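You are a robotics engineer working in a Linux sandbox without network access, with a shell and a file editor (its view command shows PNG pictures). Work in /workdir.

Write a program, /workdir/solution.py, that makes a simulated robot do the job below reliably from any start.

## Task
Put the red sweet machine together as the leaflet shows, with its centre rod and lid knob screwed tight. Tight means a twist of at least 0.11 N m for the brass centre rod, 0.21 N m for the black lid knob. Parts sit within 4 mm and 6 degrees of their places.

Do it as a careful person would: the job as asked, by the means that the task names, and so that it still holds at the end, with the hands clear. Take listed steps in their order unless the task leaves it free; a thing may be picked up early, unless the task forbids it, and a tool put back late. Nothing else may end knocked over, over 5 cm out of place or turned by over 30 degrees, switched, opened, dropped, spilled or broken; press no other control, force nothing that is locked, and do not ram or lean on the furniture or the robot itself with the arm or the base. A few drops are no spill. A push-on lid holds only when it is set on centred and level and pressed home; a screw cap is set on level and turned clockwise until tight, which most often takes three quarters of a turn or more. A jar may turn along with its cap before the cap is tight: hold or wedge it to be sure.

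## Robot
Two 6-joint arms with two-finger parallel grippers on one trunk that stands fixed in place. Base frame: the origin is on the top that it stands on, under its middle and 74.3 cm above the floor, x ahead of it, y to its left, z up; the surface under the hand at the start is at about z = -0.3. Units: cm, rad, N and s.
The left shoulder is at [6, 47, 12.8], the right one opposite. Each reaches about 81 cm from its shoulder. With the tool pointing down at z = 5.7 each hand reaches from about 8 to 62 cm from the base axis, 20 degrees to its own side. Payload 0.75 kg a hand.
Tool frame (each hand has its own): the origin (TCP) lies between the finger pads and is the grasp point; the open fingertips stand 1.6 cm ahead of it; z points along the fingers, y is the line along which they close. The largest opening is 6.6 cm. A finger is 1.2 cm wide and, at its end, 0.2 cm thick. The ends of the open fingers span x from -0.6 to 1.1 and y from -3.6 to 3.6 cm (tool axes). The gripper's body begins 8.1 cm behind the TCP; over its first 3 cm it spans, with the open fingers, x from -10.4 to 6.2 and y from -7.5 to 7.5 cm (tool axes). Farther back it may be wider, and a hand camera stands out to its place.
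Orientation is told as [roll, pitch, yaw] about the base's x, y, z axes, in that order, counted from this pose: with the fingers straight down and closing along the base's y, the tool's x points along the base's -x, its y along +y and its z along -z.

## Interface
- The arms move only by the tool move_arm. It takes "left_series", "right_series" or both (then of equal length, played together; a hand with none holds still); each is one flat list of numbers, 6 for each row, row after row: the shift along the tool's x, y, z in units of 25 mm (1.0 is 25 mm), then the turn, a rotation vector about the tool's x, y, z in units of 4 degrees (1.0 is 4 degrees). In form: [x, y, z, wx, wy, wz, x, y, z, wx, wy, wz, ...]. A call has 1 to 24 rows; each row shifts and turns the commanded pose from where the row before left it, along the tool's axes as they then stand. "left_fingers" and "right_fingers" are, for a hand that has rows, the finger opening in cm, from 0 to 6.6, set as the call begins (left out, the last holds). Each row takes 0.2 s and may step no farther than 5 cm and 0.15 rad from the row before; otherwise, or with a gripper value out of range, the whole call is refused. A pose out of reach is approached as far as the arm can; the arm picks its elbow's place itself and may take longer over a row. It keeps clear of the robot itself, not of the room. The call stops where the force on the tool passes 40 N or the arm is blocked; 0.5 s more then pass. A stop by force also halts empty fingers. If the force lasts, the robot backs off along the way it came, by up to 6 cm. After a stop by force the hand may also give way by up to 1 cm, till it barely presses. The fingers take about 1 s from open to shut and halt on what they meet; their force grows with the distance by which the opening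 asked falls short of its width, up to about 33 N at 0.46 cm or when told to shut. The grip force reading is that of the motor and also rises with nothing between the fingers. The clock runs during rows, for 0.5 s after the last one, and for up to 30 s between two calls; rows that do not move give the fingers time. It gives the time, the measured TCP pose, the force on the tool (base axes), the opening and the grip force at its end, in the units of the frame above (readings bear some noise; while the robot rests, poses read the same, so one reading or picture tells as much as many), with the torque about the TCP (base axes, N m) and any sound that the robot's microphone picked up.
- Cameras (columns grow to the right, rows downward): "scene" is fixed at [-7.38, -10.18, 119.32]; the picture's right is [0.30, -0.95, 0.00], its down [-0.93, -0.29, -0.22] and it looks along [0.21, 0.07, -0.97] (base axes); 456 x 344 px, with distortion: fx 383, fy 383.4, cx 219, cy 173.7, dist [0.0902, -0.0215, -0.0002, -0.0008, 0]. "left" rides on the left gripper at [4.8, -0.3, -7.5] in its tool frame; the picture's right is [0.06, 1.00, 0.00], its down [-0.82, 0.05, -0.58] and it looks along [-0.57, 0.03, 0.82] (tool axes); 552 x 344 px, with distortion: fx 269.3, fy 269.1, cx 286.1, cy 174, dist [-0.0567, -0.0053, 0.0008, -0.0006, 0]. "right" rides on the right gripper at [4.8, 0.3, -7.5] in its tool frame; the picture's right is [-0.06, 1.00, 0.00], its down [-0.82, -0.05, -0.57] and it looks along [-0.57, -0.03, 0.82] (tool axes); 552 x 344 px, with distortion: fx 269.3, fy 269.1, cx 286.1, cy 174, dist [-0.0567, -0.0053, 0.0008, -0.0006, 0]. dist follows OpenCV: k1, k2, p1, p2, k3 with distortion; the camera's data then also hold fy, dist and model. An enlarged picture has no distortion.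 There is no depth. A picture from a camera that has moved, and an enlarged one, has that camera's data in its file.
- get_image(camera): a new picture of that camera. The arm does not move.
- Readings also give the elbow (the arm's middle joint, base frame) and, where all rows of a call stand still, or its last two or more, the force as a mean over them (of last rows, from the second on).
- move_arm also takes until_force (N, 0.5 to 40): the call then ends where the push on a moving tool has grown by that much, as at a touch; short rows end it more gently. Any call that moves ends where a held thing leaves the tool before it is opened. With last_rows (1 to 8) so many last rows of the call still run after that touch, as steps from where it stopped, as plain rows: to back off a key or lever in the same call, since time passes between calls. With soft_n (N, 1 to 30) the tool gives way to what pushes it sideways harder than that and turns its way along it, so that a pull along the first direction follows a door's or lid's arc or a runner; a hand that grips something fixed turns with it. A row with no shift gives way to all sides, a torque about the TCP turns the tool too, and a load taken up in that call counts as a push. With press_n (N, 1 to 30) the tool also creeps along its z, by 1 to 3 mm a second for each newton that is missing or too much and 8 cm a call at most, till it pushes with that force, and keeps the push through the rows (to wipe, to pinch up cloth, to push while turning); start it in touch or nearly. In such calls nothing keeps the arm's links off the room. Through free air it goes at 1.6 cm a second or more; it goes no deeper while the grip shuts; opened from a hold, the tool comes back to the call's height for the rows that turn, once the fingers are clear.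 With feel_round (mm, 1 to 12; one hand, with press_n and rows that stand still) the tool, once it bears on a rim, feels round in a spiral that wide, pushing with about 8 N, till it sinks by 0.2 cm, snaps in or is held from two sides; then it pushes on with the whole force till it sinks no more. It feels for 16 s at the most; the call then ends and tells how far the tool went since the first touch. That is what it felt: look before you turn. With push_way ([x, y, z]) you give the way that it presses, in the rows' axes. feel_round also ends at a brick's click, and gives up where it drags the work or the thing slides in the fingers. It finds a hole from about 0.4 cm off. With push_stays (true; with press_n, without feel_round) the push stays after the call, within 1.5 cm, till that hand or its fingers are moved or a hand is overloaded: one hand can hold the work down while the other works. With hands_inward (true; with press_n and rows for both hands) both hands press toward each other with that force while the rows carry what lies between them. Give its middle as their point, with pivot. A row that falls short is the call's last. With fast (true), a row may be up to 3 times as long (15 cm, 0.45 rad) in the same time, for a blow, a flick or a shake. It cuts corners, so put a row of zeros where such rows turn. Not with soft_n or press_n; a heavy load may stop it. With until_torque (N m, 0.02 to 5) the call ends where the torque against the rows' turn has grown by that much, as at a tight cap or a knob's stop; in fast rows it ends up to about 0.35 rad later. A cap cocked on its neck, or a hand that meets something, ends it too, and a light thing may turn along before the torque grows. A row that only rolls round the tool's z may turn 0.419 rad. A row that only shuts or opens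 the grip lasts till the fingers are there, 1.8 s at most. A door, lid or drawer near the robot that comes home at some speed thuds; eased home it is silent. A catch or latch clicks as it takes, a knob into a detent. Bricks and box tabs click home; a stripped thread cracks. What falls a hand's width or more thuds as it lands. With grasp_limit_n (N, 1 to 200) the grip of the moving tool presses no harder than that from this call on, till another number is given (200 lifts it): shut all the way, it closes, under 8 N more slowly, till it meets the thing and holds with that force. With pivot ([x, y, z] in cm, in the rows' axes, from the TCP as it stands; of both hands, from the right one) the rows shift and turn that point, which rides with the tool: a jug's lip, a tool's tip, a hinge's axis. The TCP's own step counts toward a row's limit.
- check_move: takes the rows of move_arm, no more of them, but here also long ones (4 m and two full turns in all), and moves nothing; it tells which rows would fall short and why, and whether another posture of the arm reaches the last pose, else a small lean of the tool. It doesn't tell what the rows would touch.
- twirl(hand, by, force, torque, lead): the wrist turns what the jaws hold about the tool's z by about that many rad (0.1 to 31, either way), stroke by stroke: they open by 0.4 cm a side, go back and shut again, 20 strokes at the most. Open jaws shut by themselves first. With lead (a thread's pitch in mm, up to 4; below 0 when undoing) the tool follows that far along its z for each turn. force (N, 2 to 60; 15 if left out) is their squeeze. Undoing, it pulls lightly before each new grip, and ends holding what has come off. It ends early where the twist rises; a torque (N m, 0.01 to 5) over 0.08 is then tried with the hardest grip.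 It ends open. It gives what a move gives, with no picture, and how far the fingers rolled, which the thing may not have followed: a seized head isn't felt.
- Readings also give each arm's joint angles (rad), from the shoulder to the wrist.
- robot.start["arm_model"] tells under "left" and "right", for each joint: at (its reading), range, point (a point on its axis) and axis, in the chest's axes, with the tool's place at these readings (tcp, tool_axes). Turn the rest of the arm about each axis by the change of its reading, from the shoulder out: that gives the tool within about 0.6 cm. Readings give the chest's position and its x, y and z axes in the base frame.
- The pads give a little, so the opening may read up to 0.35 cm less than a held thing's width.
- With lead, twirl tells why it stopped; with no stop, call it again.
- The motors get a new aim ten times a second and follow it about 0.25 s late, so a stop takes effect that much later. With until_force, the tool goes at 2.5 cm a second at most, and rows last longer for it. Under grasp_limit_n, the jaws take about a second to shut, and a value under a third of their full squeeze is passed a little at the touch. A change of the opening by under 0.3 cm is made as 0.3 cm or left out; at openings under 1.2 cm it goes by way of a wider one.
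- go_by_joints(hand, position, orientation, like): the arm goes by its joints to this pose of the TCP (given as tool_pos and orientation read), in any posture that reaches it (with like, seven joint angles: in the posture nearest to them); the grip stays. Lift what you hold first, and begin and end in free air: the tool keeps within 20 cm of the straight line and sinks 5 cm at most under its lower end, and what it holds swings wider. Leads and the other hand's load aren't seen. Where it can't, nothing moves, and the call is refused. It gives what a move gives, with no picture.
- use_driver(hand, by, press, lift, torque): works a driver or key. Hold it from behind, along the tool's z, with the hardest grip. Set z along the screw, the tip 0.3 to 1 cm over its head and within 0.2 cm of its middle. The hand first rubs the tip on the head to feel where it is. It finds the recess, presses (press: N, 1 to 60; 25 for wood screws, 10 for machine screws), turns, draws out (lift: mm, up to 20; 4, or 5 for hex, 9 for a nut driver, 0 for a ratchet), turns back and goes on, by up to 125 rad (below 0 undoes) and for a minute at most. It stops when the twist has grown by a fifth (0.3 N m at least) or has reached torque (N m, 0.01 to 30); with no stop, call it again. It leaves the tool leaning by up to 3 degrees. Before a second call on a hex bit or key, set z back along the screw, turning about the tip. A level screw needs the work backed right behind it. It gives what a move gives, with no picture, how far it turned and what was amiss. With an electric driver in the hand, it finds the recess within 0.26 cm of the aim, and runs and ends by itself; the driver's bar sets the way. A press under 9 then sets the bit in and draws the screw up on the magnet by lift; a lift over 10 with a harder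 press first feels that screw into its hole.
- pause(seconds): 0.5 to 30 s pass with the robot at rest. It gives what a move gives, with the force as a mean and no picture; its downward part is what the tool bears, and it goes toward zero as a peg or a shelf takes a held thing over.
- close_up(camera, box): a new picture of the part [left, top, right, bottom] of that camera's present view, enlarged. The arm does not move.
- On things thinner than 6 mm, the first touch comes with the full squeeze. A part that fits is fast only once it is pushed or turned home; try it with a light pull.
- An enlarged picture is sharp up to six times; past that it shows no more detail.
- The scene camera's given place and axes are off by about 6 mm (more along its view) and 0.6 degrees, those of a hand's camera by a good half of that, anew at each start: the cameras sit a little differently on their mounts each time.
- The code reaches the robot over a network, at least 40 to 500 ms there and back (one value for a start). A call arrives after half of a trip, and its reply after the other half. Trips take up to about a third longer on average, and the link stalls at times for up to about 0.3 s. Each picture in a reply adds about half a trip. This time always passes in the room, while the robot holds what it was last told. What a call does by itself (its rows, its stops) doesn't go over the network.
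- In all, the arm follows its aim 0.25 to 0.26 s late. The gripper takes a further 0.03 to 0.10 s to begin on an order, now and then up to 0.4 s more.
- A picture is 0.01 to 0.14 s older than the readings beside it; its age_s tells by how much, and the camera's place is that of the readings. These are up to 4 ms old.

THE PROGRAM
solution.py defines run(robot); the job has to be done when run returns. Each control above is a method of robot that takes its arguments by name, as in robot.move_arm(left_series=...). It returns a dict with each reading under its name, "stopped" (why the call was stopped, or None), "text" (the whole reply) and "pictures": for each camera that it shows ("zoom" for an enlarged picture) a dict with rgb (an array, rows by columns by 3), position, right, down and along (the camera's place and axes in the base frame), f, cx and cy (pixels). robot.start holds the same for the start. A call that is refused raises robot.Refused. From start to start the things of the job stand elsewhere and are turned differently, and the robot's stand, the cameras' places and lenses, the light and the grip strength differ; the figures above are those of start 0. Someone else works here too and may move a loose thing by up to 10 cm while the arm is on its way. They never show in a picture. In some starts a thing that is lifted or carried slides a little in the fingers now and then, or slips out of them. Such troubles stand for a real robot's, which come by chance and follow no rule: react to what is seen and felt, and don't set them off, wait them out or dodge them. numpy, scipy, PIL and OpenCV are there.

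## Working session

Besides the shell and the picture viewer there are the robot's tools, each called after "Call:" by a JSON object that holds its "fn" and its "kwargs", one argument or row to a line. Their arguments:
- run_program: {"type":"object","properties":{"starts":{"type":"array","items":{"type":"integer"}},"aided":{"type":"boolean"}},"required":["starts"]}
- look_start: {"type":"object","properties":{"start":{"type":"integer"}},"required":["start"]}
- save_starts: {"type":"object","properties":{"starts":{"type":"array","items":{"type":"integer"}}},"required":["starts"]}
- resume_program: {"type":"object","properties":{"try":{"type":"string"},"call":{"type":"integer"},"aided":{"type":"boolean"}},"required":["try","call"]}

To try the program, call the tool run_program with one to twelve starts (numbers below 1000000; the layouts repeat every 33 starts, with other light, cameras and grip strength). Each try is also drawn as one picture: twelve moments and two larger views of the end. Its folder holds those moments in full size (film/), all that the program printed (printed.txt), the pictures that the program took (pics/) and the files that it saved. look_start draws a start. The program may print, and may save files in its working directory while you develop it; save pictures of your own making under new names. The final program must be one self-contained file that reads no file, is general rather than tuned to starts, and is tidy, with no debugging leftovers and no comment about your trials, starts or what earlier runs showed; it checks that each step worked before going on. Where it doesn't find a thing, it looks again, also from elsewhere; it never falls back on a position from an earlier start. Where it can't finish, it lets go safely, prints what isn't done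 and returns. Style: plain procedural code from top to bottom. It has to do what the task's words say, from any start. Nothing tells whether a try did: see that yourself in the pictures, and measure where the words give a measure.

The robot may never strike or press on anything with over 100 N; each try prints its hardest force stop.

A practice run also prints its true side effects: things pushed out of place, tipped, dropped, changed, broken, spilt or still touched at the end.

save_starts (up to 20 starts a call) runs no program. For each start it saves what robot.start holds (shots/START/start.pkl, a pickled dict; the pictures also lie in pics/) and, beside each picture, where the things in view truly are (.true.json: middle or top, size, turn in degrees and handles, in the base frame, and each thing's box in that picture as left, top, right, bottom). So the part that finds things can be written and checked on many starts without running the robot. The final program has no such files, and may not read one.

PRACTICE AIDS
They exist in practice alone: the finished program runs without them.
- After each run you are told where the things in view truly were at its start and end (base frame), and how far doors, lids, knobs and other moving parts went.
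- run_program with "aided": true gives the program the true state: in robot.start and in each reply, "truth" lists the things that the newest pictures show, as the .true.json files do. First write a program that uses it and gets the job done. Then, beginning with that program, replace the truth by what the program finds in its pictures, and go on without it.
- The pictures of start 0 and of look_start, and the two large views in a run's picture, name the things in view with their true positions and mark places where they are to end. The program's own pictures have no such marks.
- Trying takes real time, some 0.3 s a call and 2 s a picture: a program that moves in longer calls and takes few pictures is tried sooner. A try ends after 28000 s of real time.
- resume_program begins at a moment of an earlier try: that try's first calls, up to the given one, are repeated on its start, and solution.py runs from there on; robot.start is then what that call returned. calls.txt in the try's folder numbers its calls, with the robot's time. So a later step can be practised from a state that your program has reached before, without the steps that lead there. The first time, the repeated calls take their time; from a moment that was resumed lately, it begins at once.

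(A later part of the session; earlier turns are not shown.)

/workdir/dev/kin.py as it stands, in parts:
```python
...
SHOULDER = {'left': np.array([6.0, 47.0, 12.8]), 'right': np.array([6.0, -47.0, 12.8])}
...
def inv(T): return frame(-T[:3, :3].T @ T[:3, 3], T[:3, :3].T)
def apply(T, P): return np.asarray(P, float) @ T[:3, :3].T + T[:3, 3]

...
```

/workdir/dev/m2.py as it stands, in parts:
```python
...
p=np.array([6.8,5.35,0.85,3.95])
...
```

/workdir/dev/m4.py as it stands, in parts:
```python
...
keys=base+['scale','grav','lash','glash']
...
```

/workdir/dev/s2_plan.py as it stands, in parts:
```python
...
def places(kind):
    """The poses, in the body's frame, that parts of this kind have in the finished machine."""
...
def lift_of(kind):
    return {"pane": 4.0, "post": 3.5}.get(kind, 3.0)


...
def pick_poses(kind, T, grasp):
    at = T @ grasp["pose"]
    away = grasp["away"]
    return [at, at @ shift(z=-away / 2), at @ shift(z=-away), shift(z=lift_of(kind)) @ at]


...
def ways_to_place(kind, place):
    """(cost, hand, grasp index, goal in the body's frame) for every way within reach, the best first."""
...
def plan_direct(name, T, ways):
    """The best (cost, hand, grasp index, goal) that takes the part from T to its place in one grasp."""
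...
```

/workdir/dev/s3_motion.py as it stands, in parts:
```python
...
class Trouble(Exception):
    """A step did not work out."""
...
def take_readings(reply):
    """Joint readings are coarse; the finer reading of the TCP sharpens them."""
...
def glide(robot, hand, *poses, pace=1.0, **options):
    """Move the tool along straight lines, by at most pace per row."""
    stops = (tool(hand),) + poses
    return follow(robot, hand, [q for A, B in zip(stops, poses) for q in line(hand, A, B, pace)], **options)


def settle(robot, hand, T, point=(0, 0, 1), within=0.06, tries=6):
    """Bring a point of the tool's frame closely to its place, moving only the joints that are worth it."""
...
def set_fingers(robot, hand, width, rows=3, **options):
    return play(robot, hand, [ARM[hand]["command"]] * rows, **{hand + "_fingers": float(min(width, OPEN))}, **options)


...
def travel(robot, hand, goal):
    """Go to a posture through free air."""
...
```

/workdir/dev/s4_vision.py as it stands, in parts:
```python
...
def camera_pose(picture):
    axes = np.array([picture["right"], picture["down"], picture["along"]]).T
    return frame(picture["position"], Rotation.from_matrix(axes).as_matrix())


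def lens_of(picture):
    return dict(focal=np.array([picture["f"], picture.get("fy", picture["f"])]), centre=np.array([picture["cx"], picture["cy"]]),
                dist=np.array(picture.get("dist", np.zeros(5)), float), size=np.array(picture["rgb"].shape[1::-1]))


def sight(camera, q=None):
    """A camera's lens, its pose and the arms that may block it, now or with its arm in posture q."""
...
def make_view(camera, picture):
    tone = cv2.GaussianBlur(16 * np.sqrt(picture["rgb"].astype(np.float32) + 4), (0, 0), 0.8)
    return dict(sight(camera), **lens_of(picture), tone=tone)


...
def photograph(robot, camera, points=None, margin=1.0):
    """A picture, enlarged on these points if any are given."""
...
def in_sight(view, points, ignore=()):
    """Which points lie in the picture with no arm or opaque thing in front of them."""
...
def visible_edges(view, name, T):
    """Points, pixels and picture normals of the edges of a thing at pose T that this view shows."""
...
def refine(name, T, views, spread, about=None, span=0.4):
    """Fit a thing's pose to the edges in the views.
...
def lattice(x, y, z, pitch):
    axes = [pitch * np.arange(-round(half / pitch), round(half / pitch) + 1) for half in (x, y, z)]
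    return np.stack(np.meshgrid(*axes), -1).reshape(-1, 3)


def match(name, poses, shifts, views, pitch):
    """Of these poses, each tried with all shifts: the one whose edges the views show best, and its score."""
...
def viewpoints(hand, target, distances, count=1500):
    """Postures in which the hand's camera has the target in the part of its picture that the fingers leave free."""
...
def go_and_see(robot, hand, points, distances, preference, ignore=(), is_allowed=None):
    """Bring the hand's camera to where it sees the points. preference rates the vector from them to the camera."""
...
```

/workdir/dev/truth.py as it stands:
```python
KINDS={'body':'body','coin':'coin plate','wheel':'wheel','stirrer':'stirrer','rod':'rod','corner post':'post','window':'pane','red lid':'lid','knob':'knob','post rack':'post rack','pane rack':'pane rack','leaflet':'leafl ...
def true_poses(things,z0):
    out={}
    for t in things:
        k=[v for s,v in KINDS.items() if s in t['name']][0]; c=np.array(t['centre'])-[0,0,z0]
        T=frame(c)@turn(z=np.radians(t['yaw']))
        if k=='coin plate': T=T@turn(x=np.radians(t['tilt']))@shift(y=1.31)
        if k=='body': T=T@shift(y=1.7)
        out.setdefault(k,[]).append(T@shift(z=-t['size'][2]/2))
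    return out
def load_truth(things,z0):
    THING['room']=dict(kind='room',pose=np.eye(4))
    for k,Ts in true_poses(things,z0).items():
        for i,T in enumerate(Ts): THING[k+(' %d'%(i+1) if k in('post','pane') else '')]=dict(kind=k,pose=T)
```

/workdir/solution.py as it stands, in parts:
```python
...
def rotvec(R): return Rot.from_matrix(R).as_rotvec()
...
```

View /workdir/start0/pics/000_scene.png

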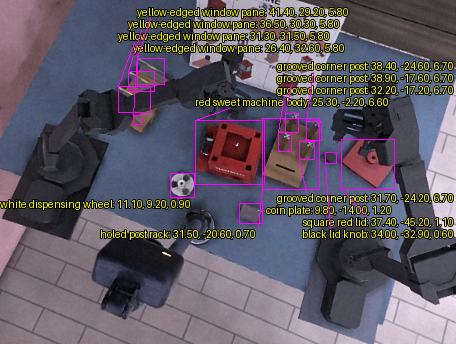

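```bash
cd /workdir && cat dev/m2.py dev/m4.py dev/t2.py dev/mont.py; ls pics; python3 -c "
import pickle
d=pickle.load(open('shots/7/start.pkl','rb'))
for k,v in d.items():
    if k=='pictures': print(k,{c:list(p.keys()) for c,p in v.items()})
    elif k in('text','arm_model'): print(k,'...')
    else: print(k,v)
import json
print(json.load(open('shots/7/pics/000_scene.true.json'))['things'][:3])
"
```

```text
from vis0 import *
from mont import mont
from scipy.optimize import least_squares
L=pickle.load(open('../runs/006_start7/log.pkl','rb'))
B=frame([23.4,-8.4,-0.3],rz(np.radians(-87)))@frame([0,1.7,0])
def top(p,z=10.2):
    a,s,hs,hr=p
    return np.vstack([sq(0,0,a,a,z,16),sq(0,0,hr,hr,z,12)]+[sq(i*s,j*s,hs,hs,z,4) for i in(-1,1) for j in (-1,1)])
p=np.array([6.8,5.35,0.85,3.95])
def step(x): return frame(x[:3],rot(x[3:6]))
def fit(v,E,reaches):
    for reach in reaches:
        tg,n,g=match(v,E,reach); T0=v['T'].copy(); C=frame([0,0,10.2])
        def res(x):
            v['T']=C@step(x)@inv(C)@T0
            return np.r_[((project(v,E[:,:3])-tg)*n).sum(1)[g],x*[1,1,1,20,20,20]*reach/10]
        r=least_squares(res,np.zeros(6),loss='cauchy',f_scale=max(0.4,reach/6)); e=res(r.x)[:-6]
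    return (abs(e)<1).sum(),np.median(abs(e))
def coarse(v):
    # slide the socket pattern over a top view
    g=np.arange(-14,14,0.1); X,Y=np.meshgrid(g,g); uv=project(v,np.stack([X,Y,0*X+10.2],-1)).astype('f')
    o=cv2.remap(v['img'],uv[...,0],uv[...,1],1); red=np.clip(o[...,0]-np.maximum(o[...,1],o[...,2]),0,20)/20*o[...,0]
    t=np.arange(-7.5,7.51,0.1); x,y=np.meshgrid(t,t); best=(-1,)
    for a in np.radians([-6,-3,0,3,6]):
        u,w=abs(x*np.cos(a)+y*np.sin(a)),abs(-x*np.sin(a)+y*np.cos(a))
        T=((np.maximum(u,w)<6.8)&(np.maximum(u,w)>3.95)&(np.maximum(abs(u-5.35),abs(w-5.35))>.85)).astype('f')
        _,m,_,l=cv2.minMaxLoc(cv2.matchTemplate(red,T,cv2.TM_CCOEFF_NORMED)); best=max(best,(m,l,a))
    v['T']=inv(frame([best[1][0]*.1-6.5,best[1][1]*.1-6.5,0],rz(best[2])))@v['T']
Z=[(i,e) for i,e in enumerate(L) if e[0]=='zoom']; Z=Z[:13]+Z[27:]
V=[]
for i,e in Z:
    h=e[1]; w=make_view(L[i-1][3]['pictures'][h]); w['T']=inv(B)@w['T']; T0=w['T'].copy(); coarse(w); a=fit(w,top(p),[6,5,4,3,2,2])
    v=make_view(e[3]['pictures']['zoom']); v['T']=w['T'].copy(); b=fit(v,top(p),[5,3,2,2]); v.update(h=h,q=read_q(e[2],h),T0=T0,tool=read_pose(e[2],h),wide=w); V.append(v)
for it in range(3):
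    M=[match(v,top(p),2.5) for v in V]; T0=[v['T'].copy() for v in V]
    def res(x):
        E=top(np.r_[6.8,x[:3]]); o=[]
        for k,v in enumerate(V):
            v['T']=T0[k]@step(x[3+6*k:9+6*k]); tg,n,g=M[k]; o.append(((project(v,E[:,:3])-tg)*n).sum(1)[g])
        return np.concatenate(o)
    r=least_squares(res,np.r_[p[1:],np.zeros(6*len(V))],loss='cauchy',f_scale=0.4,x_scale='jac',max_nfev=15); e=res(r.x); p[1:]=r.x[:3]; print(p,np.median(abs(e)))
for v in V:
    b=fit(v,top(p),[2]); a=fit(v['wide'],top(p),[2,2])
    tool=B@v['T']@inv(B@v['T0'])@v['tool']
    print(v['h'][0],a[0],b[0],v['q'].round(2),(tool[:3,3]-v['tool'][:3,3]).round(2),np.degrees(rotvec(tool[:3,:3]@v['tool'][:3,:3].T)).round(1),np.degrees(rotvec(v['tool'][:3,:3].T@tool[:3,:3])).round(1),(apply(v['wide']['T']@inv(v['T']),[0,0,10.2])-[0,0,10.2]).round(2))
pickle.dump(V,open('/tmp/V.pkl','wb'))
from vis0 import *
D=pickle.load(open('/tmp/cal.pkl','rb'))
def feats(h,d):
    T,P,A=fk(h,d['q'],True); c=apply(d['B'],[0,0,10.2]); q=d['q']
    tw=lambda a,p:np.r_[np.cross(a,c-p),a]; sh=lambda a:np.r_[a,0,0,0]
    J=[tw(A[i],P[i]) for i in range(6)]; F={}
    F['off']=J
    ms=[((P[1]+P[2])/2,0.8,1),((P[2]+P[3])/2,0.7,2),(P[3]+T[:3,2]*9,0.8,5)]
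    g=[sum(m*9.8*np.cross(p-P[i],[0,0,-1])@A[i]/100 for p,m,k in ms if k>=i) for i in range(6)]
    F['grav']=[J[i]*g[i] for i in (1,2,3,4)]
    F['cam']=[sh(T[:3,i]) for i in range(3)]+[tw(T[:3,i],d['T0'][:3,3]) for i in range(3)]
    F['body']=[sh(a) for a in np.eye(3)]+[tw(np.eye(3)[2],c)]
    F['tilt']=[tw(a,P[0]) for a in np.eye(3)[:2]]
    F['scale']=[sh(d['T'][:3,3]-c)]
    F['len']=[sh((P[2]-P[1])/30),sh(A[3])]
    F['gain']=[J[i]*q[i] for i in range(6)]
    F['sin']=[J[i]*f(q[i]) for i in range(6) for f in (np.sin,np.cos)]
    F['sin2']=[J[i]*f(2*q[i]) for i in range(6) for f in (np.sin,np.cos)]
    e=d['qc']-q+[0,.012,.009,0,0,0]
    F['lash']=[J[i]*np.tanh(e[i]/0.002) for i in range(6)]
    F['glash']=[J[i]*np.tanh(g[i]/0.03) for i in (3,4)]
    X=d['T']@inv(d['T0']); y=np.r_[c-apply(inv(X),c),rotvec(X[:3,:3])]
    return F,y
W=np.array([1,1,1,15,15,15])
base=['off','cam','body']
for keys in [base,base+['scale'],base+['scale','grav']]+[base+['scale','grav',k] for k in ('tilt','len','gain','sin','sin2','lash','glash')]:
    print(keys[3:],end=' ')
    for (s,h),ds in D.items():
        FY=[feats(h,d) for d in ds]; A=np.vstack([np.array(sum((F[k] for k in keys),[])).T*W[:,None] for F,y in FY]); y=np.concatenate([y*W for F,y in FY])
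        sc=np.linalg.norm(A,axis=0); x=np.linalg.solve(A.T@A+np.diag(sc**2*1e-5),A.T@y); e=(y-A@x).reshape(-1,6)
        print('%.3f/%.2f'%(e[:,:3].std(),np.degrees(e[:,3:].std()/15)),end='  ')
    print()
keys=base+['scale','grav','lash','glash']
for (s,h),ds in D.items():
        FY=[feats(h,d) for d in ds]; A=np.vstack([np.array(sum((F[k] for k in keys),[])).T*W[:,None] for F,y in FY]); y=np.concatenate([y*W for F,y in FY])
        pr=np.r_[[.05]*6,[.3]*3,[.006]*3,[.04]*3,.005,.02,[.02]*4,[.005]*8]; x=np.linalg.solve(A.T@A+np.diag((0.04/pr)**2),A.T@y); e=(y-A@x).reshape(-1,6)
        print(s,h,len(ds),'%.3f/%.2f'%(e[:,:3].std(),np.degrees(e[:,3:].std()/15)),'off',(x[:6]*1000).round(),'cam',x[6:9].round(2),(x[9:12]*1000).round(),'sc %.4f'%x[16],'g',(x[17:21]*1000).round(1),'l',(x[21:]*1000).round(1))
import pickle,time
LOG=[]
def run(robot):
    st=robot.start
    mount={h:inv(read_pose(st,h))@cam_pose(st['pictures'][h]) for h in SHOULDER}
    b=[t for t in st['truth'] if 'body' in t['name']][0]
    B=frame(b['centre'][:2]+[b['foot_top_z'][0]],rz(np.radians(b['yaw'])))@frame([0,1.7,0])
    P=apply(B,[0,0,10.2]); rng=np.random.default_rng(0)
    def goj(h,T):
        q=ik(h,T)
        try:
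            return robot.go_by_joints(hand=h,position=T[:3,3].tolist(),orientation=Rot.from_matrix(T[:3,:3]@DOWN).as_euler('xyz').tolist(),like=np.insert(q*MIRROR[h],2,0).tolist())
        except robot.Refused as e:
            print('refused',str(e)[:100])
    for h in SHOULDER: goj(h,frame(SHOULDER[h]+[28,0,20],DOWN))
    for h in SHOULDER:
        n=0
        while n<30:
            R=rz(rng.uniform(-3.14,3.14))@ry(-rng.uniform(-.4,.9))@rx(rng.uniform(-.3,.3))@DOWN
            C=frame((0,0,0),R)@mount[h]; d=rng.uniform(22,50); u=np.array([rng.uniform(-.6,.6),rng.uniform(-.4,-.25),1])
            T=frame(P-C[:3,:3]@u/np.linalg.norm(u)*d-C[:3,3],R); p=T[:3,3]
            if not ok(ik(h,T)) or p[2]<20 or p[0]>42 or np.hypot(p[0],p[1])<20 or np.hypot(*(p-SHOULDER[h])[:2])<22 or p[0]<5: continue
            w=p-20*T[:3,2]
            if w[0]>45 or np.hypot(w[0],w[1])<20: continue
            r=goj(h,T)
            if r is None: continue
            n+=1; c=np.array([286,174])+269*u[:2]; w=min(11/d*269*np.linalg.norm(u),c[1]+10)
            z=robot.close_up(camera=h,box=[max(0,int(c[0]-w*1.6)),max(0,int(c[1]-w)),min(552,int(c[0]+w*1.6)),int(c[1]+w)])
            r.pop('truth'); LOG.append((h,T,r,z['pictures']['zoom']))
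        goj(h,frame(SHOULDER[h]+[28,0,20],DOWN))
    pickle.dump((B,LOG),open('log.pkl','wb'))
import sys,cv2,glob,numpy as np,os
def mont(ims,cols,out='/workdir/pics/m.png',w=None,gain=1.0,labels=None):
    w=w or ims[0].shape[1]; h=int(w*ims[0].shape[0]/ims[0].shape[1]); o=[]
    for k,i in enumerate(ims):
        s=min(w/i.shape[1],h/i.shape[0]); j=cv2.resize(i,(int(i.shape[1]*s),int(i.shape[0]*s)),interpolation=cv2.INTER_AREA if s<1 else cv2.INTER_CUBIC)
        c=np.zeros((h,w,3),np.uint8); c[:j.shape[0],:j.shape[1]]=j
        if gain!=1: c=(255*(c/255.)**(1/gain)).astype(np.uint8)
        if labels: cv2.putText(c,str(labels[k]),(3,14),0,0.5,(0,255,255),1)
        o.append(c)
    while len(o)%cols: o.append(np.zeros((h,w,3),np.uint8))
    cv2.imwrite(out,np.vstack([np.hstack(o[i:i+cols]) for i in range(0,len(o),cols)]))
if __name__=='__main__':
    os.path.exists('/workdir/pics/m.png') and os.remove('/workdir/pics/m.png')
    cols,w=int(sys.argv[1]),int(sys.argv[2]); fs=sys.argv[3:]
    mont([cv2.imread(f) for f in fs],cols,w=w,gain=1.4,labels=[os.path.basename(f)[:-4] for f in fs])
leaf.png
m.png
stopped None
text ...
time 0.0
left_tool_pos [39.66, 47.07, 29.12]
left_orientation [-0.002, 0.016, 0.0]
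left_wrist_force [-0.3, 0.3, 0.2]
left_wrist_torque [-0.02, -0.05, 0.0]
left_grip_width 6.61
left_gripper_force 0.1
left_joint angles [-0.003, -0.045, 0.0, 1.414, 0.002, 1.791, -0.003]
left_elbow [10.62, 46.98, 43.0]
right_tool_pos [35.23, -47.18, 29.68]
right_orientation [-0.002, 0.014, 0.003]
right_wrist_force [0.1, 0.2, 0.3]
right_wrist_torque [-0.02, -0.01, -0.01]
right_grip_width 6.61
right_gripper_force 0.0
right_joint angles [-0.005, -0.19, 0.0, 1.55, -0.002, 1.796, -0.009]
right_elbow [6.21, -47.01, 43.41]
chest position [0.02, -0.0, 12.81]
chest axes [[1.0, 0.0, 0.0], [0.0, 1.0, 0.0], [0.0, 0.0, 1.0]]
pictures {'scene': ['position', 'right', 'down', 'along', 'f', 'cx', 'cy', 'fy', 'dist', 'model', 'age_s', 'rgb'], 'right': ['position', 'right', 'down', 'along', 'f', 'cx', 'cy', 'fy', 'dist', 'model', 'age_s', 'rgb'], 'left': ['position', 'right', 'down', 'along', 'f', 'cx', 'cy', 'fy', 'dist', 'model', 'age_s', 'rgb']}
arm_model ...
[{'name': 'red sweet machine body', 'centre': [23.4, -8.4, 6.6], 'size': [15.6, 19.0, 13.7], 'yaw': -87.0, 'tilt': 0, 'foot_top_z': [-0.3, 13.4], 'box': [184, 156, 274, 248]}, {'name': 'grooved corner post', 'centre': [36.9, -29.7, 6.7], 'size': [1.6, 1.6, 12.8], 'yaw': -92.0, 'tilt': 0, 'foot_top_z': [0.3, 13.1], 'box': [236, 110, 245, 142]}, {'name': 'grooved corner post', 'centre': [43.6, -29.9, 6.7], 'size': [1.6, 1.6, 12.8], 'yaw': -92.0, 'tilt': 0, 'foot_top_z': [0.3, 13.1], 'box': [220, 99, 227, 133]}]
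```

View /workdir/pics/leaf.png

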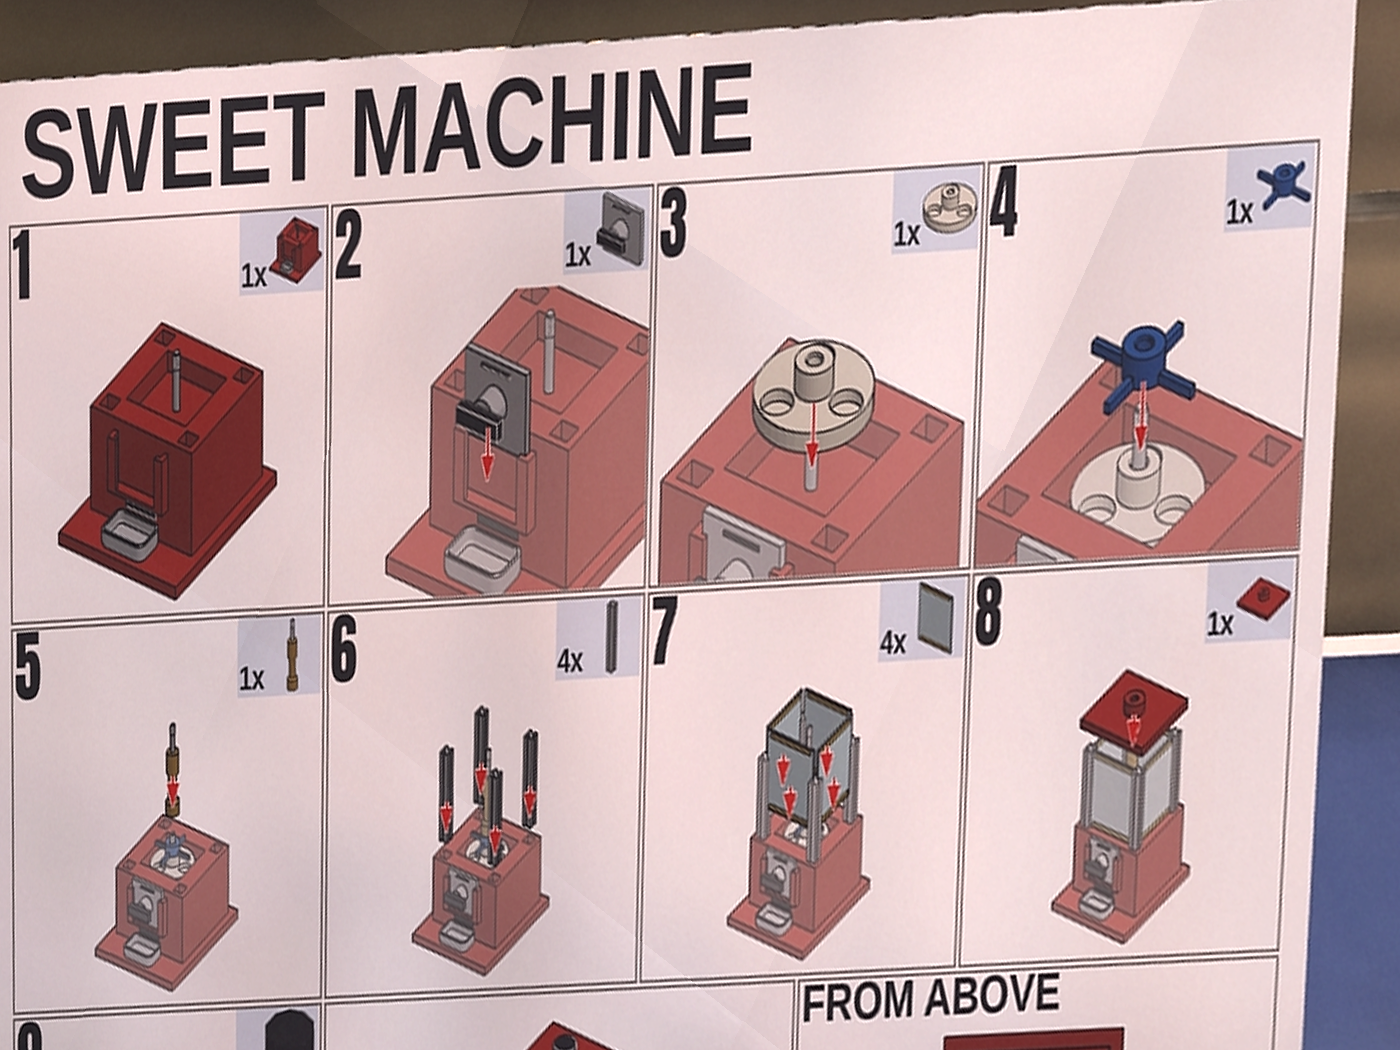

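```bash
cd /workdir/dev && cat > s5_calib.py <<'EOF'
# ---------------------------------------------------------------- calibrating the arms and cameras on the body

SIGHTINGS = []  # hand, joint readings, the deck's pose in the camera, the weight of that pose, and the deck's stand
STANDS = []  # x, y and yaw of each place at which the body has stood
NOMINAL = np.r_[np.zeros(14), 0.5, np.zeros(3)]
PLAY = np.array([0.018, 0.004, 0.014, 0.04, 0.04, 0.04] + [0.35] * 3 + [0.005] * 3 + [0.2, 0.2, 0.6] + [0.006] * 3)


def wake(robot):
    start = robot.start
    for hand in HANDS:
        ARM[hand] = dict(held=None, anchored=False, lag=USUAL_LAG.copy(), lens=lens_of(start["pictures"][hand]))
    take_readings(start)
    for hand, arm in ARM.items():
        arm["mount"] = inv(SHOULDER[hand] @ chain(arm["q"])[0]) @ camera_pose(start["pictures"][hand])
        set_calibration(hand, NOMINAL)
    SCENE.update(lens=lens_of(start["pictures"]["scene"]), pose=shift(z=NOMINAL[14]) @ camera_pose(start["pictures"]["scene"]))
    THING["room"] = dict(kind="room", pose=np.eye(4))


def upright(x, y, yaw, z=0.0):
    return shift(x, y, z) @ turn(z=yaw)


def fit_body(view, slack):
    """The body's pose as one view shows it, sought within slack of where it is believed to be. None if unclear."""
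    T = THING["body"]["pose"]
    if slack > 0.3:
        poses = [T @ shift(z=z) @ turn(z=yaw) for yaw in slack * np.linspace(-0.03, 0.03, 5) for z in slack * np.array([-0.3, 0, 0.3])]
        T = match("body", poses, lattice(slack, slack, 0, 0.35), [view], 0.5)[1]
        T = refine("body", T, [view], [1] * 3 + [0.05] * 3, T @ shift(z=DECK), 0.7)["pose"]
    fit = refine("body", T, [view], [0.5] * 3 + [0.02] * 3, T @ shift(z=DECK), 0.3)
    return fit if fit["share"] > 0.6 and fit["count"] > 60 else None


def note_sighting(hand, view, fit):
    covariance = np.linalg.inv(fit["information"] + 1e-3 * np.eye(6)) + np.diag([0.03] * 3 + [0.0017] * 3) ** 2
    weight = np.linalg.cholesky(np.linalg.inv(covariance)).T
    SIGHTINGS.append((hand, ARM[hand]["q"], inv(view["pose"]) @ fit["pose"] @ shift(z=DECK), weight, len(STANDS) - 1))


def solve_calibration():
    """Fit both arms' errors and the body's place to all sightings. Returns how far each sighting is off, in sigmas."""
    def misses(values):
        stands = values[36:].reshape(-1, 3)
        rows = []
        for hand, errors in zip(HANDS, values[:36].reshape(2, 18)):
            set_calibration(hand, NOMINAL + PLAY * errors)
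        for hand, q, seen, weight, stand in SIGHTINGS:
            off = inv(tool(hand, q) @ ARM[hand]["eye"] @ seen) @ upright(*stands[stand], DECK)
            rows.append(weight @ np.r_[off[:3, 3], off[2, 1], off[0, 2], off[1, 0]])
        return np.array(rows)

    def costs(values):
        rows = misses(values)
        return np.r_[(rows / (1 + (rows ** 2).sum(1, keepdims=True) / 25) ** 0.3).ravel(), values[:36],
                     0.01 * (values[36:] - guess[36:])]

    guess = np.concatenate([(ARM[hand]["calibration"] - NOMINAL) / PLAY for hand in HANDS] + STANDS)
    values = least_squares(costs, guess, x_scale="jac", max_nfev=25, ftol=1e-5).x
    STANDS[:] = values[36:].reshape(-1, 3)
    move_body(upright(*STANDS[-1]))
    return np.sqrt((misses(values) ** 2).mean(1))


def move_body(T):
    """Put the body at T, with all that has been fitted to it."""
    change = T @ inv(THING["body"]["pose"])
    for name, thing in THING.items():
        if name == "body" or thing.get("fitted"):
            thing["pose"] = change @ thing["pose"]


def deck_points():
    return apply(THING["body"]["pose"], lattice(6, 6, 0, 3) + (0, 0, DECK + 0.1))


def calibrate(robot, hand, wanted=8):
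    """Look at the body from postures that differ as much as can be, and fit the arm's errors to what is seen."""
    points, tried, good = deck_points(), [], 0
    postures = np.array([q for q, way in viewpoints(hand, points.mean(0), (20, 42), 2500) if unit(way)[2] > 0.55])
    merit = -np.linalg.norm((postures - ARM[hand]["q"]) * (0, 1, 1, 1, 1, 0.3), axis=1)
    while good < wanted and len(tried) < 2 * wanted + 4 and np.isfinite(merit).any():
        q = postures[merit.argmax()]
        merit[merit.argmax()] = -np.inf
        if clearance(hand, q) < 6 or tool(hand, q)[2, 3] < 19 or in_sight(sight(hand, q), points, ("body",)).mean() < 0.9:
            continue
        travel(robot, hand, q)
        slack = (3.5, 3.5, 2, 1.5, 0.7)[min(good, 4)]
        view = photograph(robot, hand, deck_points(), 1.5 + slack)
        fit = fit_body(view, slack)
        if fit:
            note_sighting(hand, view, fit)
            good = sum(off < 3 for off, sighting in zip(solve_calibration(), SIGHTINGS) if sighting[0] == hand)
        tried.append(q)
        novelty = np.min([np.linalg.norm((postures - old) * (2, 1.5, 1.5, 1, 1, 0.5), axis=1) for old in tried], axis=0)
        merit = np.where(np.isfinite(merit), novelty, merit)
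    if good < wanted - 3:
        raise Trouble(f"the {hand} camera can't make out the body")


EOF
cat > c1.py <<'EOF'
import pickle,sys,time
for f in ('s1_geom','s2_plan','s3_motion','s4_vision','s5_calib','truth'): exec(open(f+'.py').read())
class R: pass
for s in (7,13,25):
    r=R(); r.start=pickle.load(open('../shots/%d/start.pkl'%s,'rb')); THING.clear(); SIGHTINGS.clear(); STANDS.clear(); wake(r)
    B,L=pickle.load(open('../runs/007_start%d/log.pkl'%s,'rb'))
    STANDS.append(np.array([B[0,3]+.6,B[1,3]-.6,yaw_of(B)+.02])); THING['body']=dict(kind='body',pose=upright(*STANDS[0]))
    for h in HANDS:
        n=0;o=[]
        for hh,T,rep,pic in L:
            if hh!=h: continue
            take_readings(rep); v=make_view(h,pic); t=time.time()
            f=fit_body(v,(3.5,3.5,2,1.5,.7)[min(n,4)]); t1=time.time()
            if not f: o.append('X'); continue
            d=apart(f['pose']@shift(z=DECK),THING['body']['pose']@shift(z=DECK)); o.append('%.2f:%.2f'%(f['share'],d[0]))
            if n<8: note_sighting(h,v,f); e=solve_calibration(); tt=(t1-t,time.time()-t1)
            n+=1
        print(s,h,' '.join(o)); print('   ',e.round(1),np.round(tt,2),ARM[h]['calibration'].round(3))
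    print((STANDS[0]-[B[0,3],B[1,3],yaw_of(B)]).round(3),B[2,3])
EOF
time python3 c1.py
```

```text
7 left 0.90:2.35 0.87:1.48 0.99:0.27 0.92:0.08 0.94:0.11 0.92:0.17 0.90:0.06 0.88:0.11 0.89:0.08 0.88:0.07 0.86:0.04 0.87:0.08 0.89:0.04 0.91:0.08 0.96:0.08 0.83:0.10 0.85:0.03 0.94:0.08 0.88:0.08 0.85:0.08 0.91:0.08 0.89:0.06 0.92:0.06 0.90:0.12 0.87:0.06 0.90:0.05 0.84:0.08 0.87:0.07 0.87:0.07 0.90:0.07
    [0.5 0.4 0.7 0.5 1.  0.7 0.6 0.9] [0.08 0.1 ] [ 0.    -0.     0.002 -0.036 -0.022  0.088 -0.068  0.269  0.434  0.004
 -0.003 -0.     0.    -0.     0.425 -0.    -0.001  0.   ]
7 right 0.97:2.45 0.85:0.19 0.88:0.10 0.91:0.08 0.87:0.04 0.91:0.09 0.83:0.11 0.93:0.03 0.89:0.04 0.96:0.04 0.91:0.03 0.91:0.11 0.88:0.07 0.90:0.05 0.86:0.02 0.84:0.05 0.89:0.20 0.92:0.02 0.95:0.06 0.87:0.09 0.86:0.03 0.94:0.09 0.90:0.02 0.90:0.05 0.90:0.04 0.93:0.03 0.90:0.07 0.83:0.02 0.94:0.03 0.95:0.06
    [0.5 0.4 0.7 0.5 1.  0.7 0.6 0.9 0.5 0.4 0.4 0.4 0.4 1.3 1.5 0.4] [0.08 0.18] [-0.013  0.002 -0.001  0.011  0.032  0.006 -0.    -0.143  0.416  0.001
 -0.002 -0.001  0.016 -0.138  0.297  0.006 -0.001 -0.001]
[-0.146 -0.274 -0.016] -0.3
13 left 0.90:0.82 0.91:1.06 0.93:0.16 0.91:0.34 0.88:0.14 0.92:0.07 0.93:0.03 0.92:0.12 0.92:0.07 0.92:0.08 0.87:0.08 0.87:0.07 0.88:0.08 0.90:0.13 0.86:0.06 0.91:0.03 0.89:0.08 0.86:0.10 0.90:0.07 0.87:0.31 0.89:0.06 0.85:0.04 0.89:0.10 0.88:0.04 0.90:0.04 0.90:0.10 0.95:0.04 0.87:0.08 0.86:0.04 0.87:0.08
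    [0.3 1.3 0.7 0.9 0.7 0.7 0.4 0.8] [0.08 0.12] [ 0.    -0.002 -0.01  -0.005  0.01  -0.036  0.316 -0.171 -0.688  0.002
  0.002  0.     0.     0.     0.299  0.001  0.008  0.   ]
13 right 0.96:2.58 0.89:0.73 0.85:0.41 0.86:0.19 0.94:0.11 0.87:0.20 0.90:0.09 0.91:0.14 0.80:0.08 0.91:0.16 0.91:0.13 0.89:0.13 0.91:0.10 0.85:0.15 0.85:0.06 0.92:0.07 0.92:0.18 0.92:0.05 0.93:0.11 0.84:0.15 0.94:0.07 0.84:0.03 0.92:0.07 0.86:0.14 0.89:0.18 0.81:0.10 0.79:0.13 0.86:0.19 0.87:0.15 0.86:0.09
    [0.3 1.3 0.7 0.9 0.7 0.7 0.4 0.8 0.8 0.7 1.6 0.7 1.  0.9 0.7 1.1] [0.08 0.22] [ 0.009  0.002  0.011 -0.004 -0.05   0.04  -0.126 -0.424 -0.331  0.007
 -0.008 -0.005 -0.019 -0.071  0.172 -0.001 -0.013  0.001]
[ 0.295  0.008 -0.003] -0.2
25 left 0.80:1.86 0.92:0.53 0.85:0.30 0.90:0.14 0.83:0.06 0.90:0.05 0.86:0.17 0.88:0.05 0.93:0.06 0.80:0.03 0.87:0.12 0.83:0.05 0.82:0.05 0.84:0.06 0.85:0.07 0.90:0.17 0.91:0.07 0.95:0.11 0.82:0.06 0.89:0.04 0.89:0.07 0.84:0.03 0.92:0.06 0.89:0.11 0.87:0.11 0.89:0.08 0.88:0.05 0.87:0.09 0.82:0.02 0.89:0.12
    [1.1 0.5 0.8 1.  0.8 0.4 0.8 0.6] [0.08 0.1 ] [ 0.     0.004 -0.001  0.026 -0.026  0.007 -0.171 -0.209 -0.174  0.001
  0.     0.     0.     0.     0.461  0.004 -0.006 -0.   ]
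25 right 0.81:3.95 0.77:1.93 0.82:0.35 0.84:0.08 0.89:0.24 0.84:0.07 0.82:0.05 0.82:0.08 0.91:0.05 0.87:0.05 0.89:0.07 0.89:0.05 0.89:0.07 0.88:0.02 0.84:0.08 0.87:0.09 0.87:0.05 0.90:0.05 0.90:0.02 0.81:0.06 0.90:0.11 0.93:0.06 0.89:0.11 0.96:0.04 0.92:0.05 0.79:0.06 0.84:0.07 0.84:0.04 0.87:0.09 0.92:0.05
    [1.1 0.5 0.9 0.9 0.8 0.4 0.8 0.5 0.5 0.9 1.  0.5 0.4 0.6 0.8 0.9] [0.07 0.18] [ 0.018  0.    -0.01  -0.064 -0.014  0.019 -0.782 -0.021  0.001  0.003
 -0.006 -0.003 -0.014  0.168  0.308  0.     0.005  0.002]
[ 0.469 -0.091 -0.   ] -0.3
real	0m23.229s
user	0m22.488s
sys	0m0.770s
```

```bash
cd /workdir/dev && cat > dbg.py <<'EOF'

# ======== dev only
import pickle,base64,time,traceback
DBG=dict(calls=0,n=0,truth={},save=True)
class Spy:
    def __init__(s,r): s.r=r; s.start=r.start; s.Refused=r.Refused
    def __getattr__(s,k):
        def f(**a):
            DBG['calls']+=1; rep=getattr(s.r,k)(**a); DBG['last']=rep
            if rep.get('truth') and rep.get('pictures'): DBG['truth']=rep['truth']
            return rep
        return f
def say(*a): print('[%d]'%DBG['calls'],*[np.round(x,3) if isinstance(x,(np.ndarray,float,tuple)) else x for x in a],flush=True)
def six(T): return np.r_[T[:3,3],np.degrees(rotvec(T))].round(2)
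def checkpoint(label):
    for t in THING.values(): t.pop('views',None)
    pickle.dump((ARM,THING,SCENE,SIGHTINGS,STANDS,DBG['calls']),open('state_%d.pkl'%DBG['calls'],'wb')); say('CHECKPOINT',label)
def restore():
    a,t,s,si,st,c=pickle.loads(base64.b64decode(STATE)); ARM.update(a); THING.update(t); SCENE.update(s); SIGHTINGS[:]=si; STANDS[:]=st; DBG['calls']=c
def overlay(view,items,label,k=2):
    im=cv2.resize(np.clip(view['tone']*1.05,0,255).astype(np.uint8)[...,::-1],None,fx=k,fy=k,interpolation=cv2.INTER_CUBIC).copy()
    for name,T,col in items:
        for p in visible_edges(view,name,T)[1]: cv2.circle(im,tuple(int(v) for v in ((p+.5)*k-.5)*8),10,col,-1,cv2.LINE_AA,3)
    DBG['n']+=1; cv2.imwrite('o%04d_%03d_%s.jpg'%(DBG['calls'],DBG['n'],label.replace(' ','')),im)
_refine=refine
def refine(name,T,views,spread,about=None,span=0.4):
    f=_refine(name,T,views,spread,about,span)
    if DBG['save'] and span<0.65:
        for v in views: overlay(v,[(name,T,(0,0,255)),(name,f['pose'],(0,255,0))],name)
    return f
def truth_in_body():
    P=true_poses(DBG['truth'],0)
    if 'body' in P: DBG['B']=P['body'][0]
    return {k:[inv(DBG['B'])@T for T in v] for k,v in P.items()}
EOF
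cat > build.py <<'EOF'
"""build.py [test.py [state.pkl]] -> ../solution.py"""
import sys,base64,os,glob
d=os.path.dirname(os.path.abspath(__file__))
src=''.join(open(f).read() for f in sorted(glob.glob(d+'/s[0-9]_*.py'))).rstrip()+'\n'
if len(sys.argv)>1:
    src+=open(d+'/truth.py').read()+open(d+'/dbg.py').read()
    src+='STATE=%r\n'%(base64.b64encode(open(sys.argv[2],'rb').read()) if len(sys.argv)>2 else None)+open(d+'/'+sys.argv[1]).read()
open(d+'/../solution.py','w').write(src); compile(src,'solution.py','exec')
EOF
cat > e1.py <<'EOF'
def run(robot):
    robot=Spy(robot); wake(robot)
    th=robot.start['truth']; load_truth(th,th[0]['foot_top_z'][0]); say(list(THING))
    THING.setdefault('leaflet',dict(kind='leaflet',pose=upright(60,0,-np.pi/2)))
    B=THING['body']['pose']; STANDS.append(np.array([B[0,3],B[1,3],yaw_of(B)]))
    for h in HANDS: travel(robot,h,PARKED)
    for h in HANDS:
        calibrate(robot,h); say(h,solve_calibration(),ARM[h]['calibration'],ARM[h]['lag']); travel(robot,h,PARKED)
    checkpoint('calibrated')
EOF
python3 build.py e1.py
```

```text
(no output)
```

Call:
{"fn": "run_program", "kwargs": {
  "starts": [7],
  "aided": true
}}

```text
start 7: the program ran to its end; ended at 99 s after 42 calls; force stops 0; side effects: none; picture: runs/011_start7/film.png
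truly, at the start (base frame, cm): red sweet machine body middle [23.4, -8.4, 6.6], turned -87.0 degrees; grooved corner post middle [36.9, -29.7, 6.7], turned -92.0 degrees; grooved corner post middle [43.6, -29.9, 6.7], turned -92.0 degrees; grooved corner post middle [36.8, -36.7, 6.7], turned -92.0 degrees; grooved corner post middle [43.5, -36.9, 6.7], turned -92.0 degrees; yellow-edged window pane middle [17.3, 22.7, 5.8], turned -104.0 degrees; yellow-edged window pane middle [22.1, 21.5, 5.8], turned -104.0 degrees; yellow-edged window pane middle [27.4, 20.3, 5.8], turned -104.0 degrees; yellow-edged window pane middle [32.3, 19.1, 5.8], turned -104.0 degrees; coin plate middle [36.9, -7.0, 1.2], turned -84.0 degrees; white dispensing wheel middle [30.8, 7.1, 0.9], turned -90.0 degrees; blue stirrer middle [44.1, 6.8, 0.4], turned -161.0 degrees; square red lid middle [24.5, -49.9, 1.1], turned 76.0 degrees; brass centre rod middle [32.2, -23.2, 5.7], turned -60.0 degrees; black lid knob middle [3.6, -16.7, 0.6], turned -143.0 degrees; holed post rack middle [36.3, -33.2, 0.7], turned -92.0 degrees
truly, at the end (base frame, cm): red sweet machine body middle [23.4, -8.4, 6.6], turned -87.0 degrees; grooved corner post middle [36.9, -29.7, 6.7], turned -92.0 degrees; grooved corner post middle [43.6, -29.9, 6.7], turned -92.0 degrees; grooved corner post middle [36.8, -36.7, 6.7], turned -92.0 degrees; grooved corner post middle [43.5, -36.9, 6.7], turned -92.0 degrees; yellow-edged window pane middle [17.3, 22.7, 5.8], turned -104.0 degrees; yellow-edged window pane middle [22.1, 21.5, 5.8], turned -104.0 degrees; yellow-edged window pane middle [27.4, 20.3, 5.8], turned -104.0 degrees; yellow-edged window pane middle [32.3, 19.1, 5.8], turned -104.0 degrees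; coin plate middle [36.9, -7.0, 1.2], turned -84.0 degrees; white dispensing wheel middle [30.8, 7.1, 0.9], turned -90.0 degrees; blue stirrer middle [44.1, 6.8, 0.4], turned -161.0 degrees; square red lid middle [24.5, -49.9, 1.1], turned 76.0 degrees; brass centre rod middle [32.2, -23.2, 5.7], turned -60.0 degrees; black lid knob middle [3.6, -16.7, 0.6], turned -143.0 degrees; holed post rack middle [36.3, -33.2, 0.7], turned -92.0 degrees
[0] ['room', 'body', 'post 1', 'post 2', 'post 3', 'post 4', 'pane 1', 'pane 2', 'pane 3', 'pane 4', 'coin plate', 'wheel', 'stirrer', 'lid', 'rod', 'knob', 'post rack']
[21] left [0.411 0.678 0.401 0.435 0.716 0.379 0.426 0.952] [ 0.     0.001 -0.    -0.035 -0.022  0.088 -0.123  0.294  0.462  0.006
 -0.003 -0.    -0.    -0.     0.323 -0.003 -0.001 -0.   ] [[-0.004 -0.001  0.002 -0.002 -0.007 -0.005]
 [ 0.002  0.024  0.026  0.008  0.004  0.005]]
[40] right [0.399 0.674 0.401 0.465 0.734 0.367 0.414 0.951 0.442 0.638 0.739 0.849
 0.642 0.726 0.755 1.114] [-0.012  0.    -0.002  0.011  0.032  0.006  0.023 -0.18   0.4   -0.001
 -0.002 -0.002  0.014 -0.154  0.35   0.002 -0.    -0.001] [[-0.     0.005  0.    -0.007 -0.006 -0.004]
 [ 0.     0.03   0.012  0.006  0.003  0.001]]
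[42] CHECKPOINT calibrated
```

View /workdir/runs/011_start7/film.png

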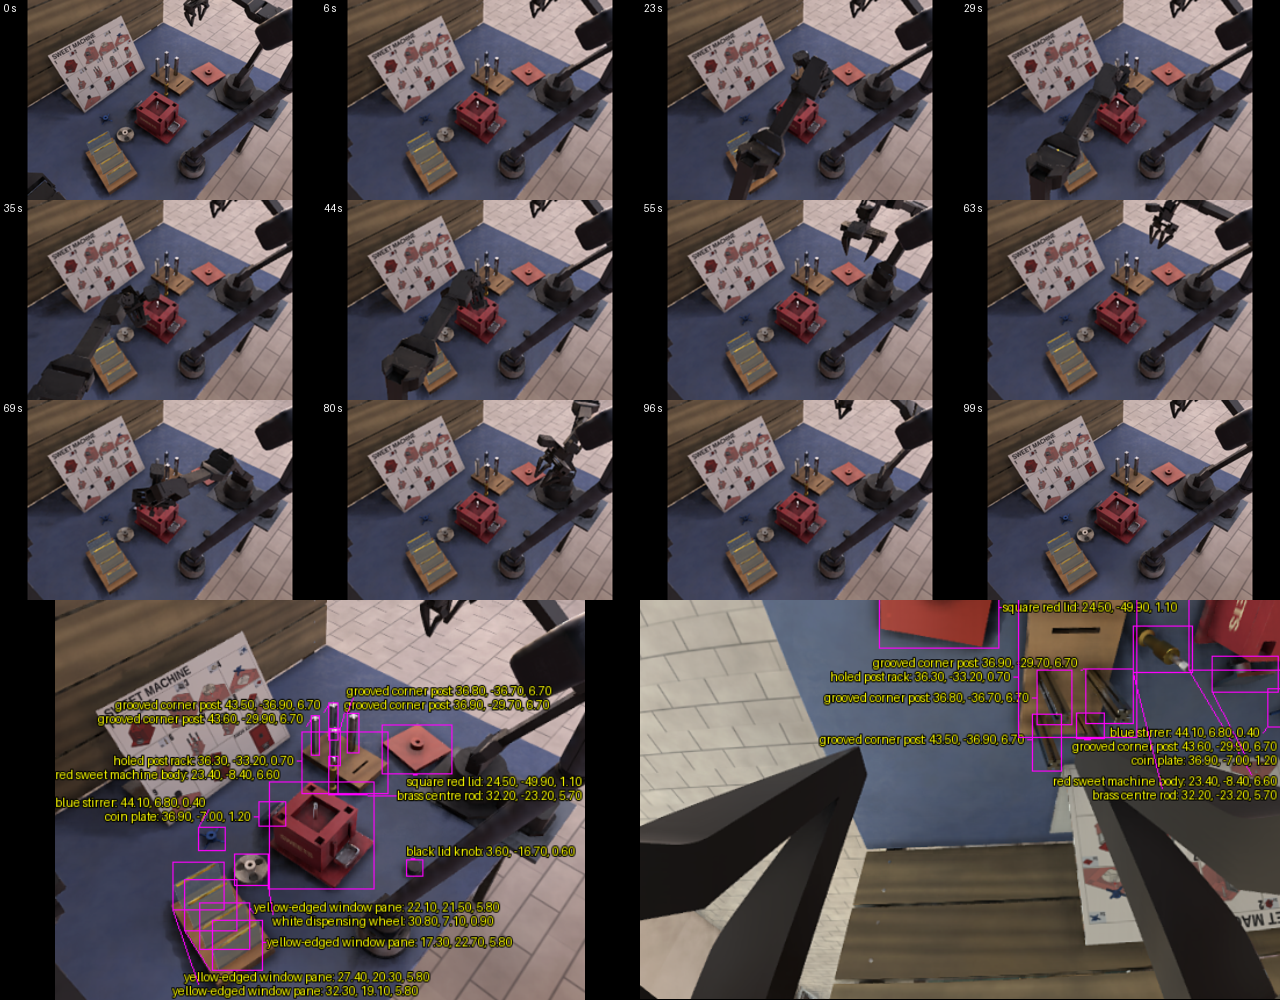

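```bash
cd /workdir; ls runs/011_start7 | head -30 | tr '\n' ' '; tail -3 runs/011_start7/calls.txt | cut -c1-200
```

```text
calls.txt film film.png o0006_001_body.jpg o0008_002_body.jpg o0010_003_body.jpg o0012_004_body.jpg o0015_005_body.jpg o0017_006_body.jpg o0019_007_body.jpg o0021_008_body.jpg o0025_009_body.jpg o0027_010_body.jpg o0029_011_body.jpg o0031_012_body.jpg o0033_013_body.jpg o0036_014_body.jpg o0038_015_body.jpg o0040_016_body.jpg pics printed.txt solution.py state_42.pkl 40 90.3 s close_up
41 96.3 s move_arm
42 98.6 s move_arm
```

```bash
cd /workdir/dev && cat > s7_job.py <<'EOF'
# ---------------------------------------------------------------- picking up

def points_of(name):
    return apply(pose_of(name), SKIN[THING[name]["kind"]])


def look_again(robot, hand, name, earlier=(), slack=1.0):
    """Fit a loose part's pose to a new picture from where the hand is, and to earlier views."""
    thing = THING[name]
    views = list(earlier) + [photograph(robot, hand, points_of(name), 0.8 + slack)]
    T = match(name, [thing["pose"]], lattice(slack, slack, 0, 0.15), views, 0.2)[1]
    lean = 0.04 if thing["kind"] in ("post", "pane", "coin plate") else 0.004
    fit = refine(name, T, views, (0.5, 0.5, 0.1, lean, lean, 0.1), span=0.3)
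    say('look',name,fit['share'],fit['count'],six(inv(thing['pose'])@fit['pose']))
    thing["pose"] = fit["pose"]
    return views


def check_grip(robot, hand):
    arm = ARM[hand]
    name = arm["held"]
    view = photograph(robot, hand, points_of(name), 0.8)
    fit = refine(name, pose_of(name), [view], (0.15, 0.05, 0.1, 0.02, 0.03, 0.02), tool(hand) @ shift(z=1), 0.3)
    grip = inv(tool(hand)) @ fit["pose"]
    say('grip',name,fit['share'],fit['count'],six(shift(z=-1)@grip@inv(arm['grip'])@shift(z=1)),arm['width'])
    arm["grip"] = grip


def pick(robot, hand, name, grasp):
    arm, thing = ARM[hand], THING[name]
    at = thing["pose"] @ grasp["pose"]
    last = unit((at @ arm["eye"])[:3, 3] - at[:3, 3] - at[:3, 2] * grasp["away"])
    go_and_see(robot, hand, points_of(name), (16, 26), lambda way: abs(unit(way) @ last - 0.5), (name,))
    views = look_again(robot, hand, name)
    travel(robot, hand, joints(hand, pick_poses(thing["kind"], thing["pose"], grasp)[2]))
    look_again(robot, hand, name, views, 0.3)
    set_fingers(robot, hand, grasp["opening"], 1)
    at = thing["pose"] @ grasp["pose"]
    glide(robot, hand, at @ shift(z=-0.5), pace=0.7)
    glide(robot, hand, at, pace=0.2)
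    settle(robot, hand, at, within=0.08)
    say('at',six(inv(at)@tool(hand)))
    r = set_fingers(robot, hand, 0, 6)
    say('shut',six(inv(at)@tool(hand)),arm['width'],r[hand+'_gripper_force'])
    off = inv(tool(hand)) @ at
    arm.update(held=name, grip=shift(off[0, 3], 0, off[2, 3]) @ turn(y=rotvec(off)[1]) @ inv(grasp["pose"]))
    glide(robot, hand, shift(z=lift_of(thing["kind"])) @ at, pace=0.5)
    check_grip(robot, hand)


def body_from_here(robot, hand):
    view = photograph(robot, hand)
    T = THING["body"]["pose"]
    fit = refine("body", T, [view], [0.1] * 3 + [0.003] * 3, T @ shift(z=DECK), 0.35)
    say('body',fit['share'],fit['count'],six(shift(z=-DECK)@inv(T)@fit['pose']@shift(z=DECK)))
    return fit["pose"]


def release(robot, hand, grasp):
    arm = ARM[hand]
    THING[arm["held"]]["pose"] = pose_of(arm["held"])
    set_fingers(robot, hand, grasp["width"] + 0.8, 4)
    arm["held"] = None
    glide(robot, hand, tool(hand) @ shift(z=1.2 - grasp["away"]), pace=0.7)


EOF
cat > e2.py <<'EOF'
def hover(robot,kind,place):
    names=[n for n,t in THING.items() if t['kind']==kind and not t.get('fitted')]; ways=ways_to_place(kind,place)
    ps=[(plan_direct(n,THING[n]['pose'],ways),n) for n in names]; (c,hand,i,goal),name=min([p for p in ps if p[0]],key=lambda p:p[0][0])
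    g=GRASPS[kind][i]; arm=ARM[hand]; say('PLAN',name,hand,g['tilt'],c)
    travel(robot,OTHER[hand],PARKED); set_fingers(robot,hand,OPEN,1)
    pick(robot,hand,name,g)
    _,entry,_,short=SEAT[kind]; top=max(entry,DECK-goal[2,3])+HOVER
    B=THING['body']['pose']
    travel(robot,hand,joints(hand,shift(z=top)@B@goal@inv(arm['grip'])))
    check_grip(robot,hand); B=body_from_here(robot,hand)
    arm['job']=(name,g,goal,B); checkpoint('hover '+name); return hand
def insert(robot,hand):
    arm=ARM[hand]; name,g,goal,B=arm['job']; kind=THING[name]['kind']; _,entry,_,short=SEAT[kind]
    at=lambda z:shift(z=z)@B@goal@inv(arm['grip'])
    now=lambda:six(inv(B@goal)@pose_of(name))
    glide(robot,hand,at(entry+.4),pace=.3); settle(robot,hand,at(entry+.4),arm['grip'][:3,3],0.05); say('above',now())
    for z in np.r_[np.arange(entry,max(short,entry-1.3),-0.3),np.arange(entry-1.5,short,-1),short]:
        r=glide(robot,hand,at(z),pace=.2,learn=False); say('z',float(z),now(),r[hand+'_wrist_force'])
        if now()[2]>z+.4: return False
    return True
def finish(robot,hand):
    name,g,goal,B=ARM[hand]['job']
    release(robot,hand,g); THING[name].update(fitted=True,pose=THING['body']['pose']@goal)
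    photograph(robot,'scene'); say('truth',[six(T) for T in truth_in_body()[THING[name]['kind']]]); checkpoint('done '+name)
def run(robot):
    robot=Spy(robot); restore()
    THING['pane rack']=dict(kind='pane rack',pose=upright(24.8,20.9,np.radians(-104)))
    for kind in ('coin plate','wheel','stirrer'):
        hand=hover(robot,kind,places(kind)[0])
        if not insert(robot,hand): return
        finish(robot,hand)
EOF
python3 build.py e2.py ../runs/011_start7/state_42.pkl
```

```text
(no output)
```

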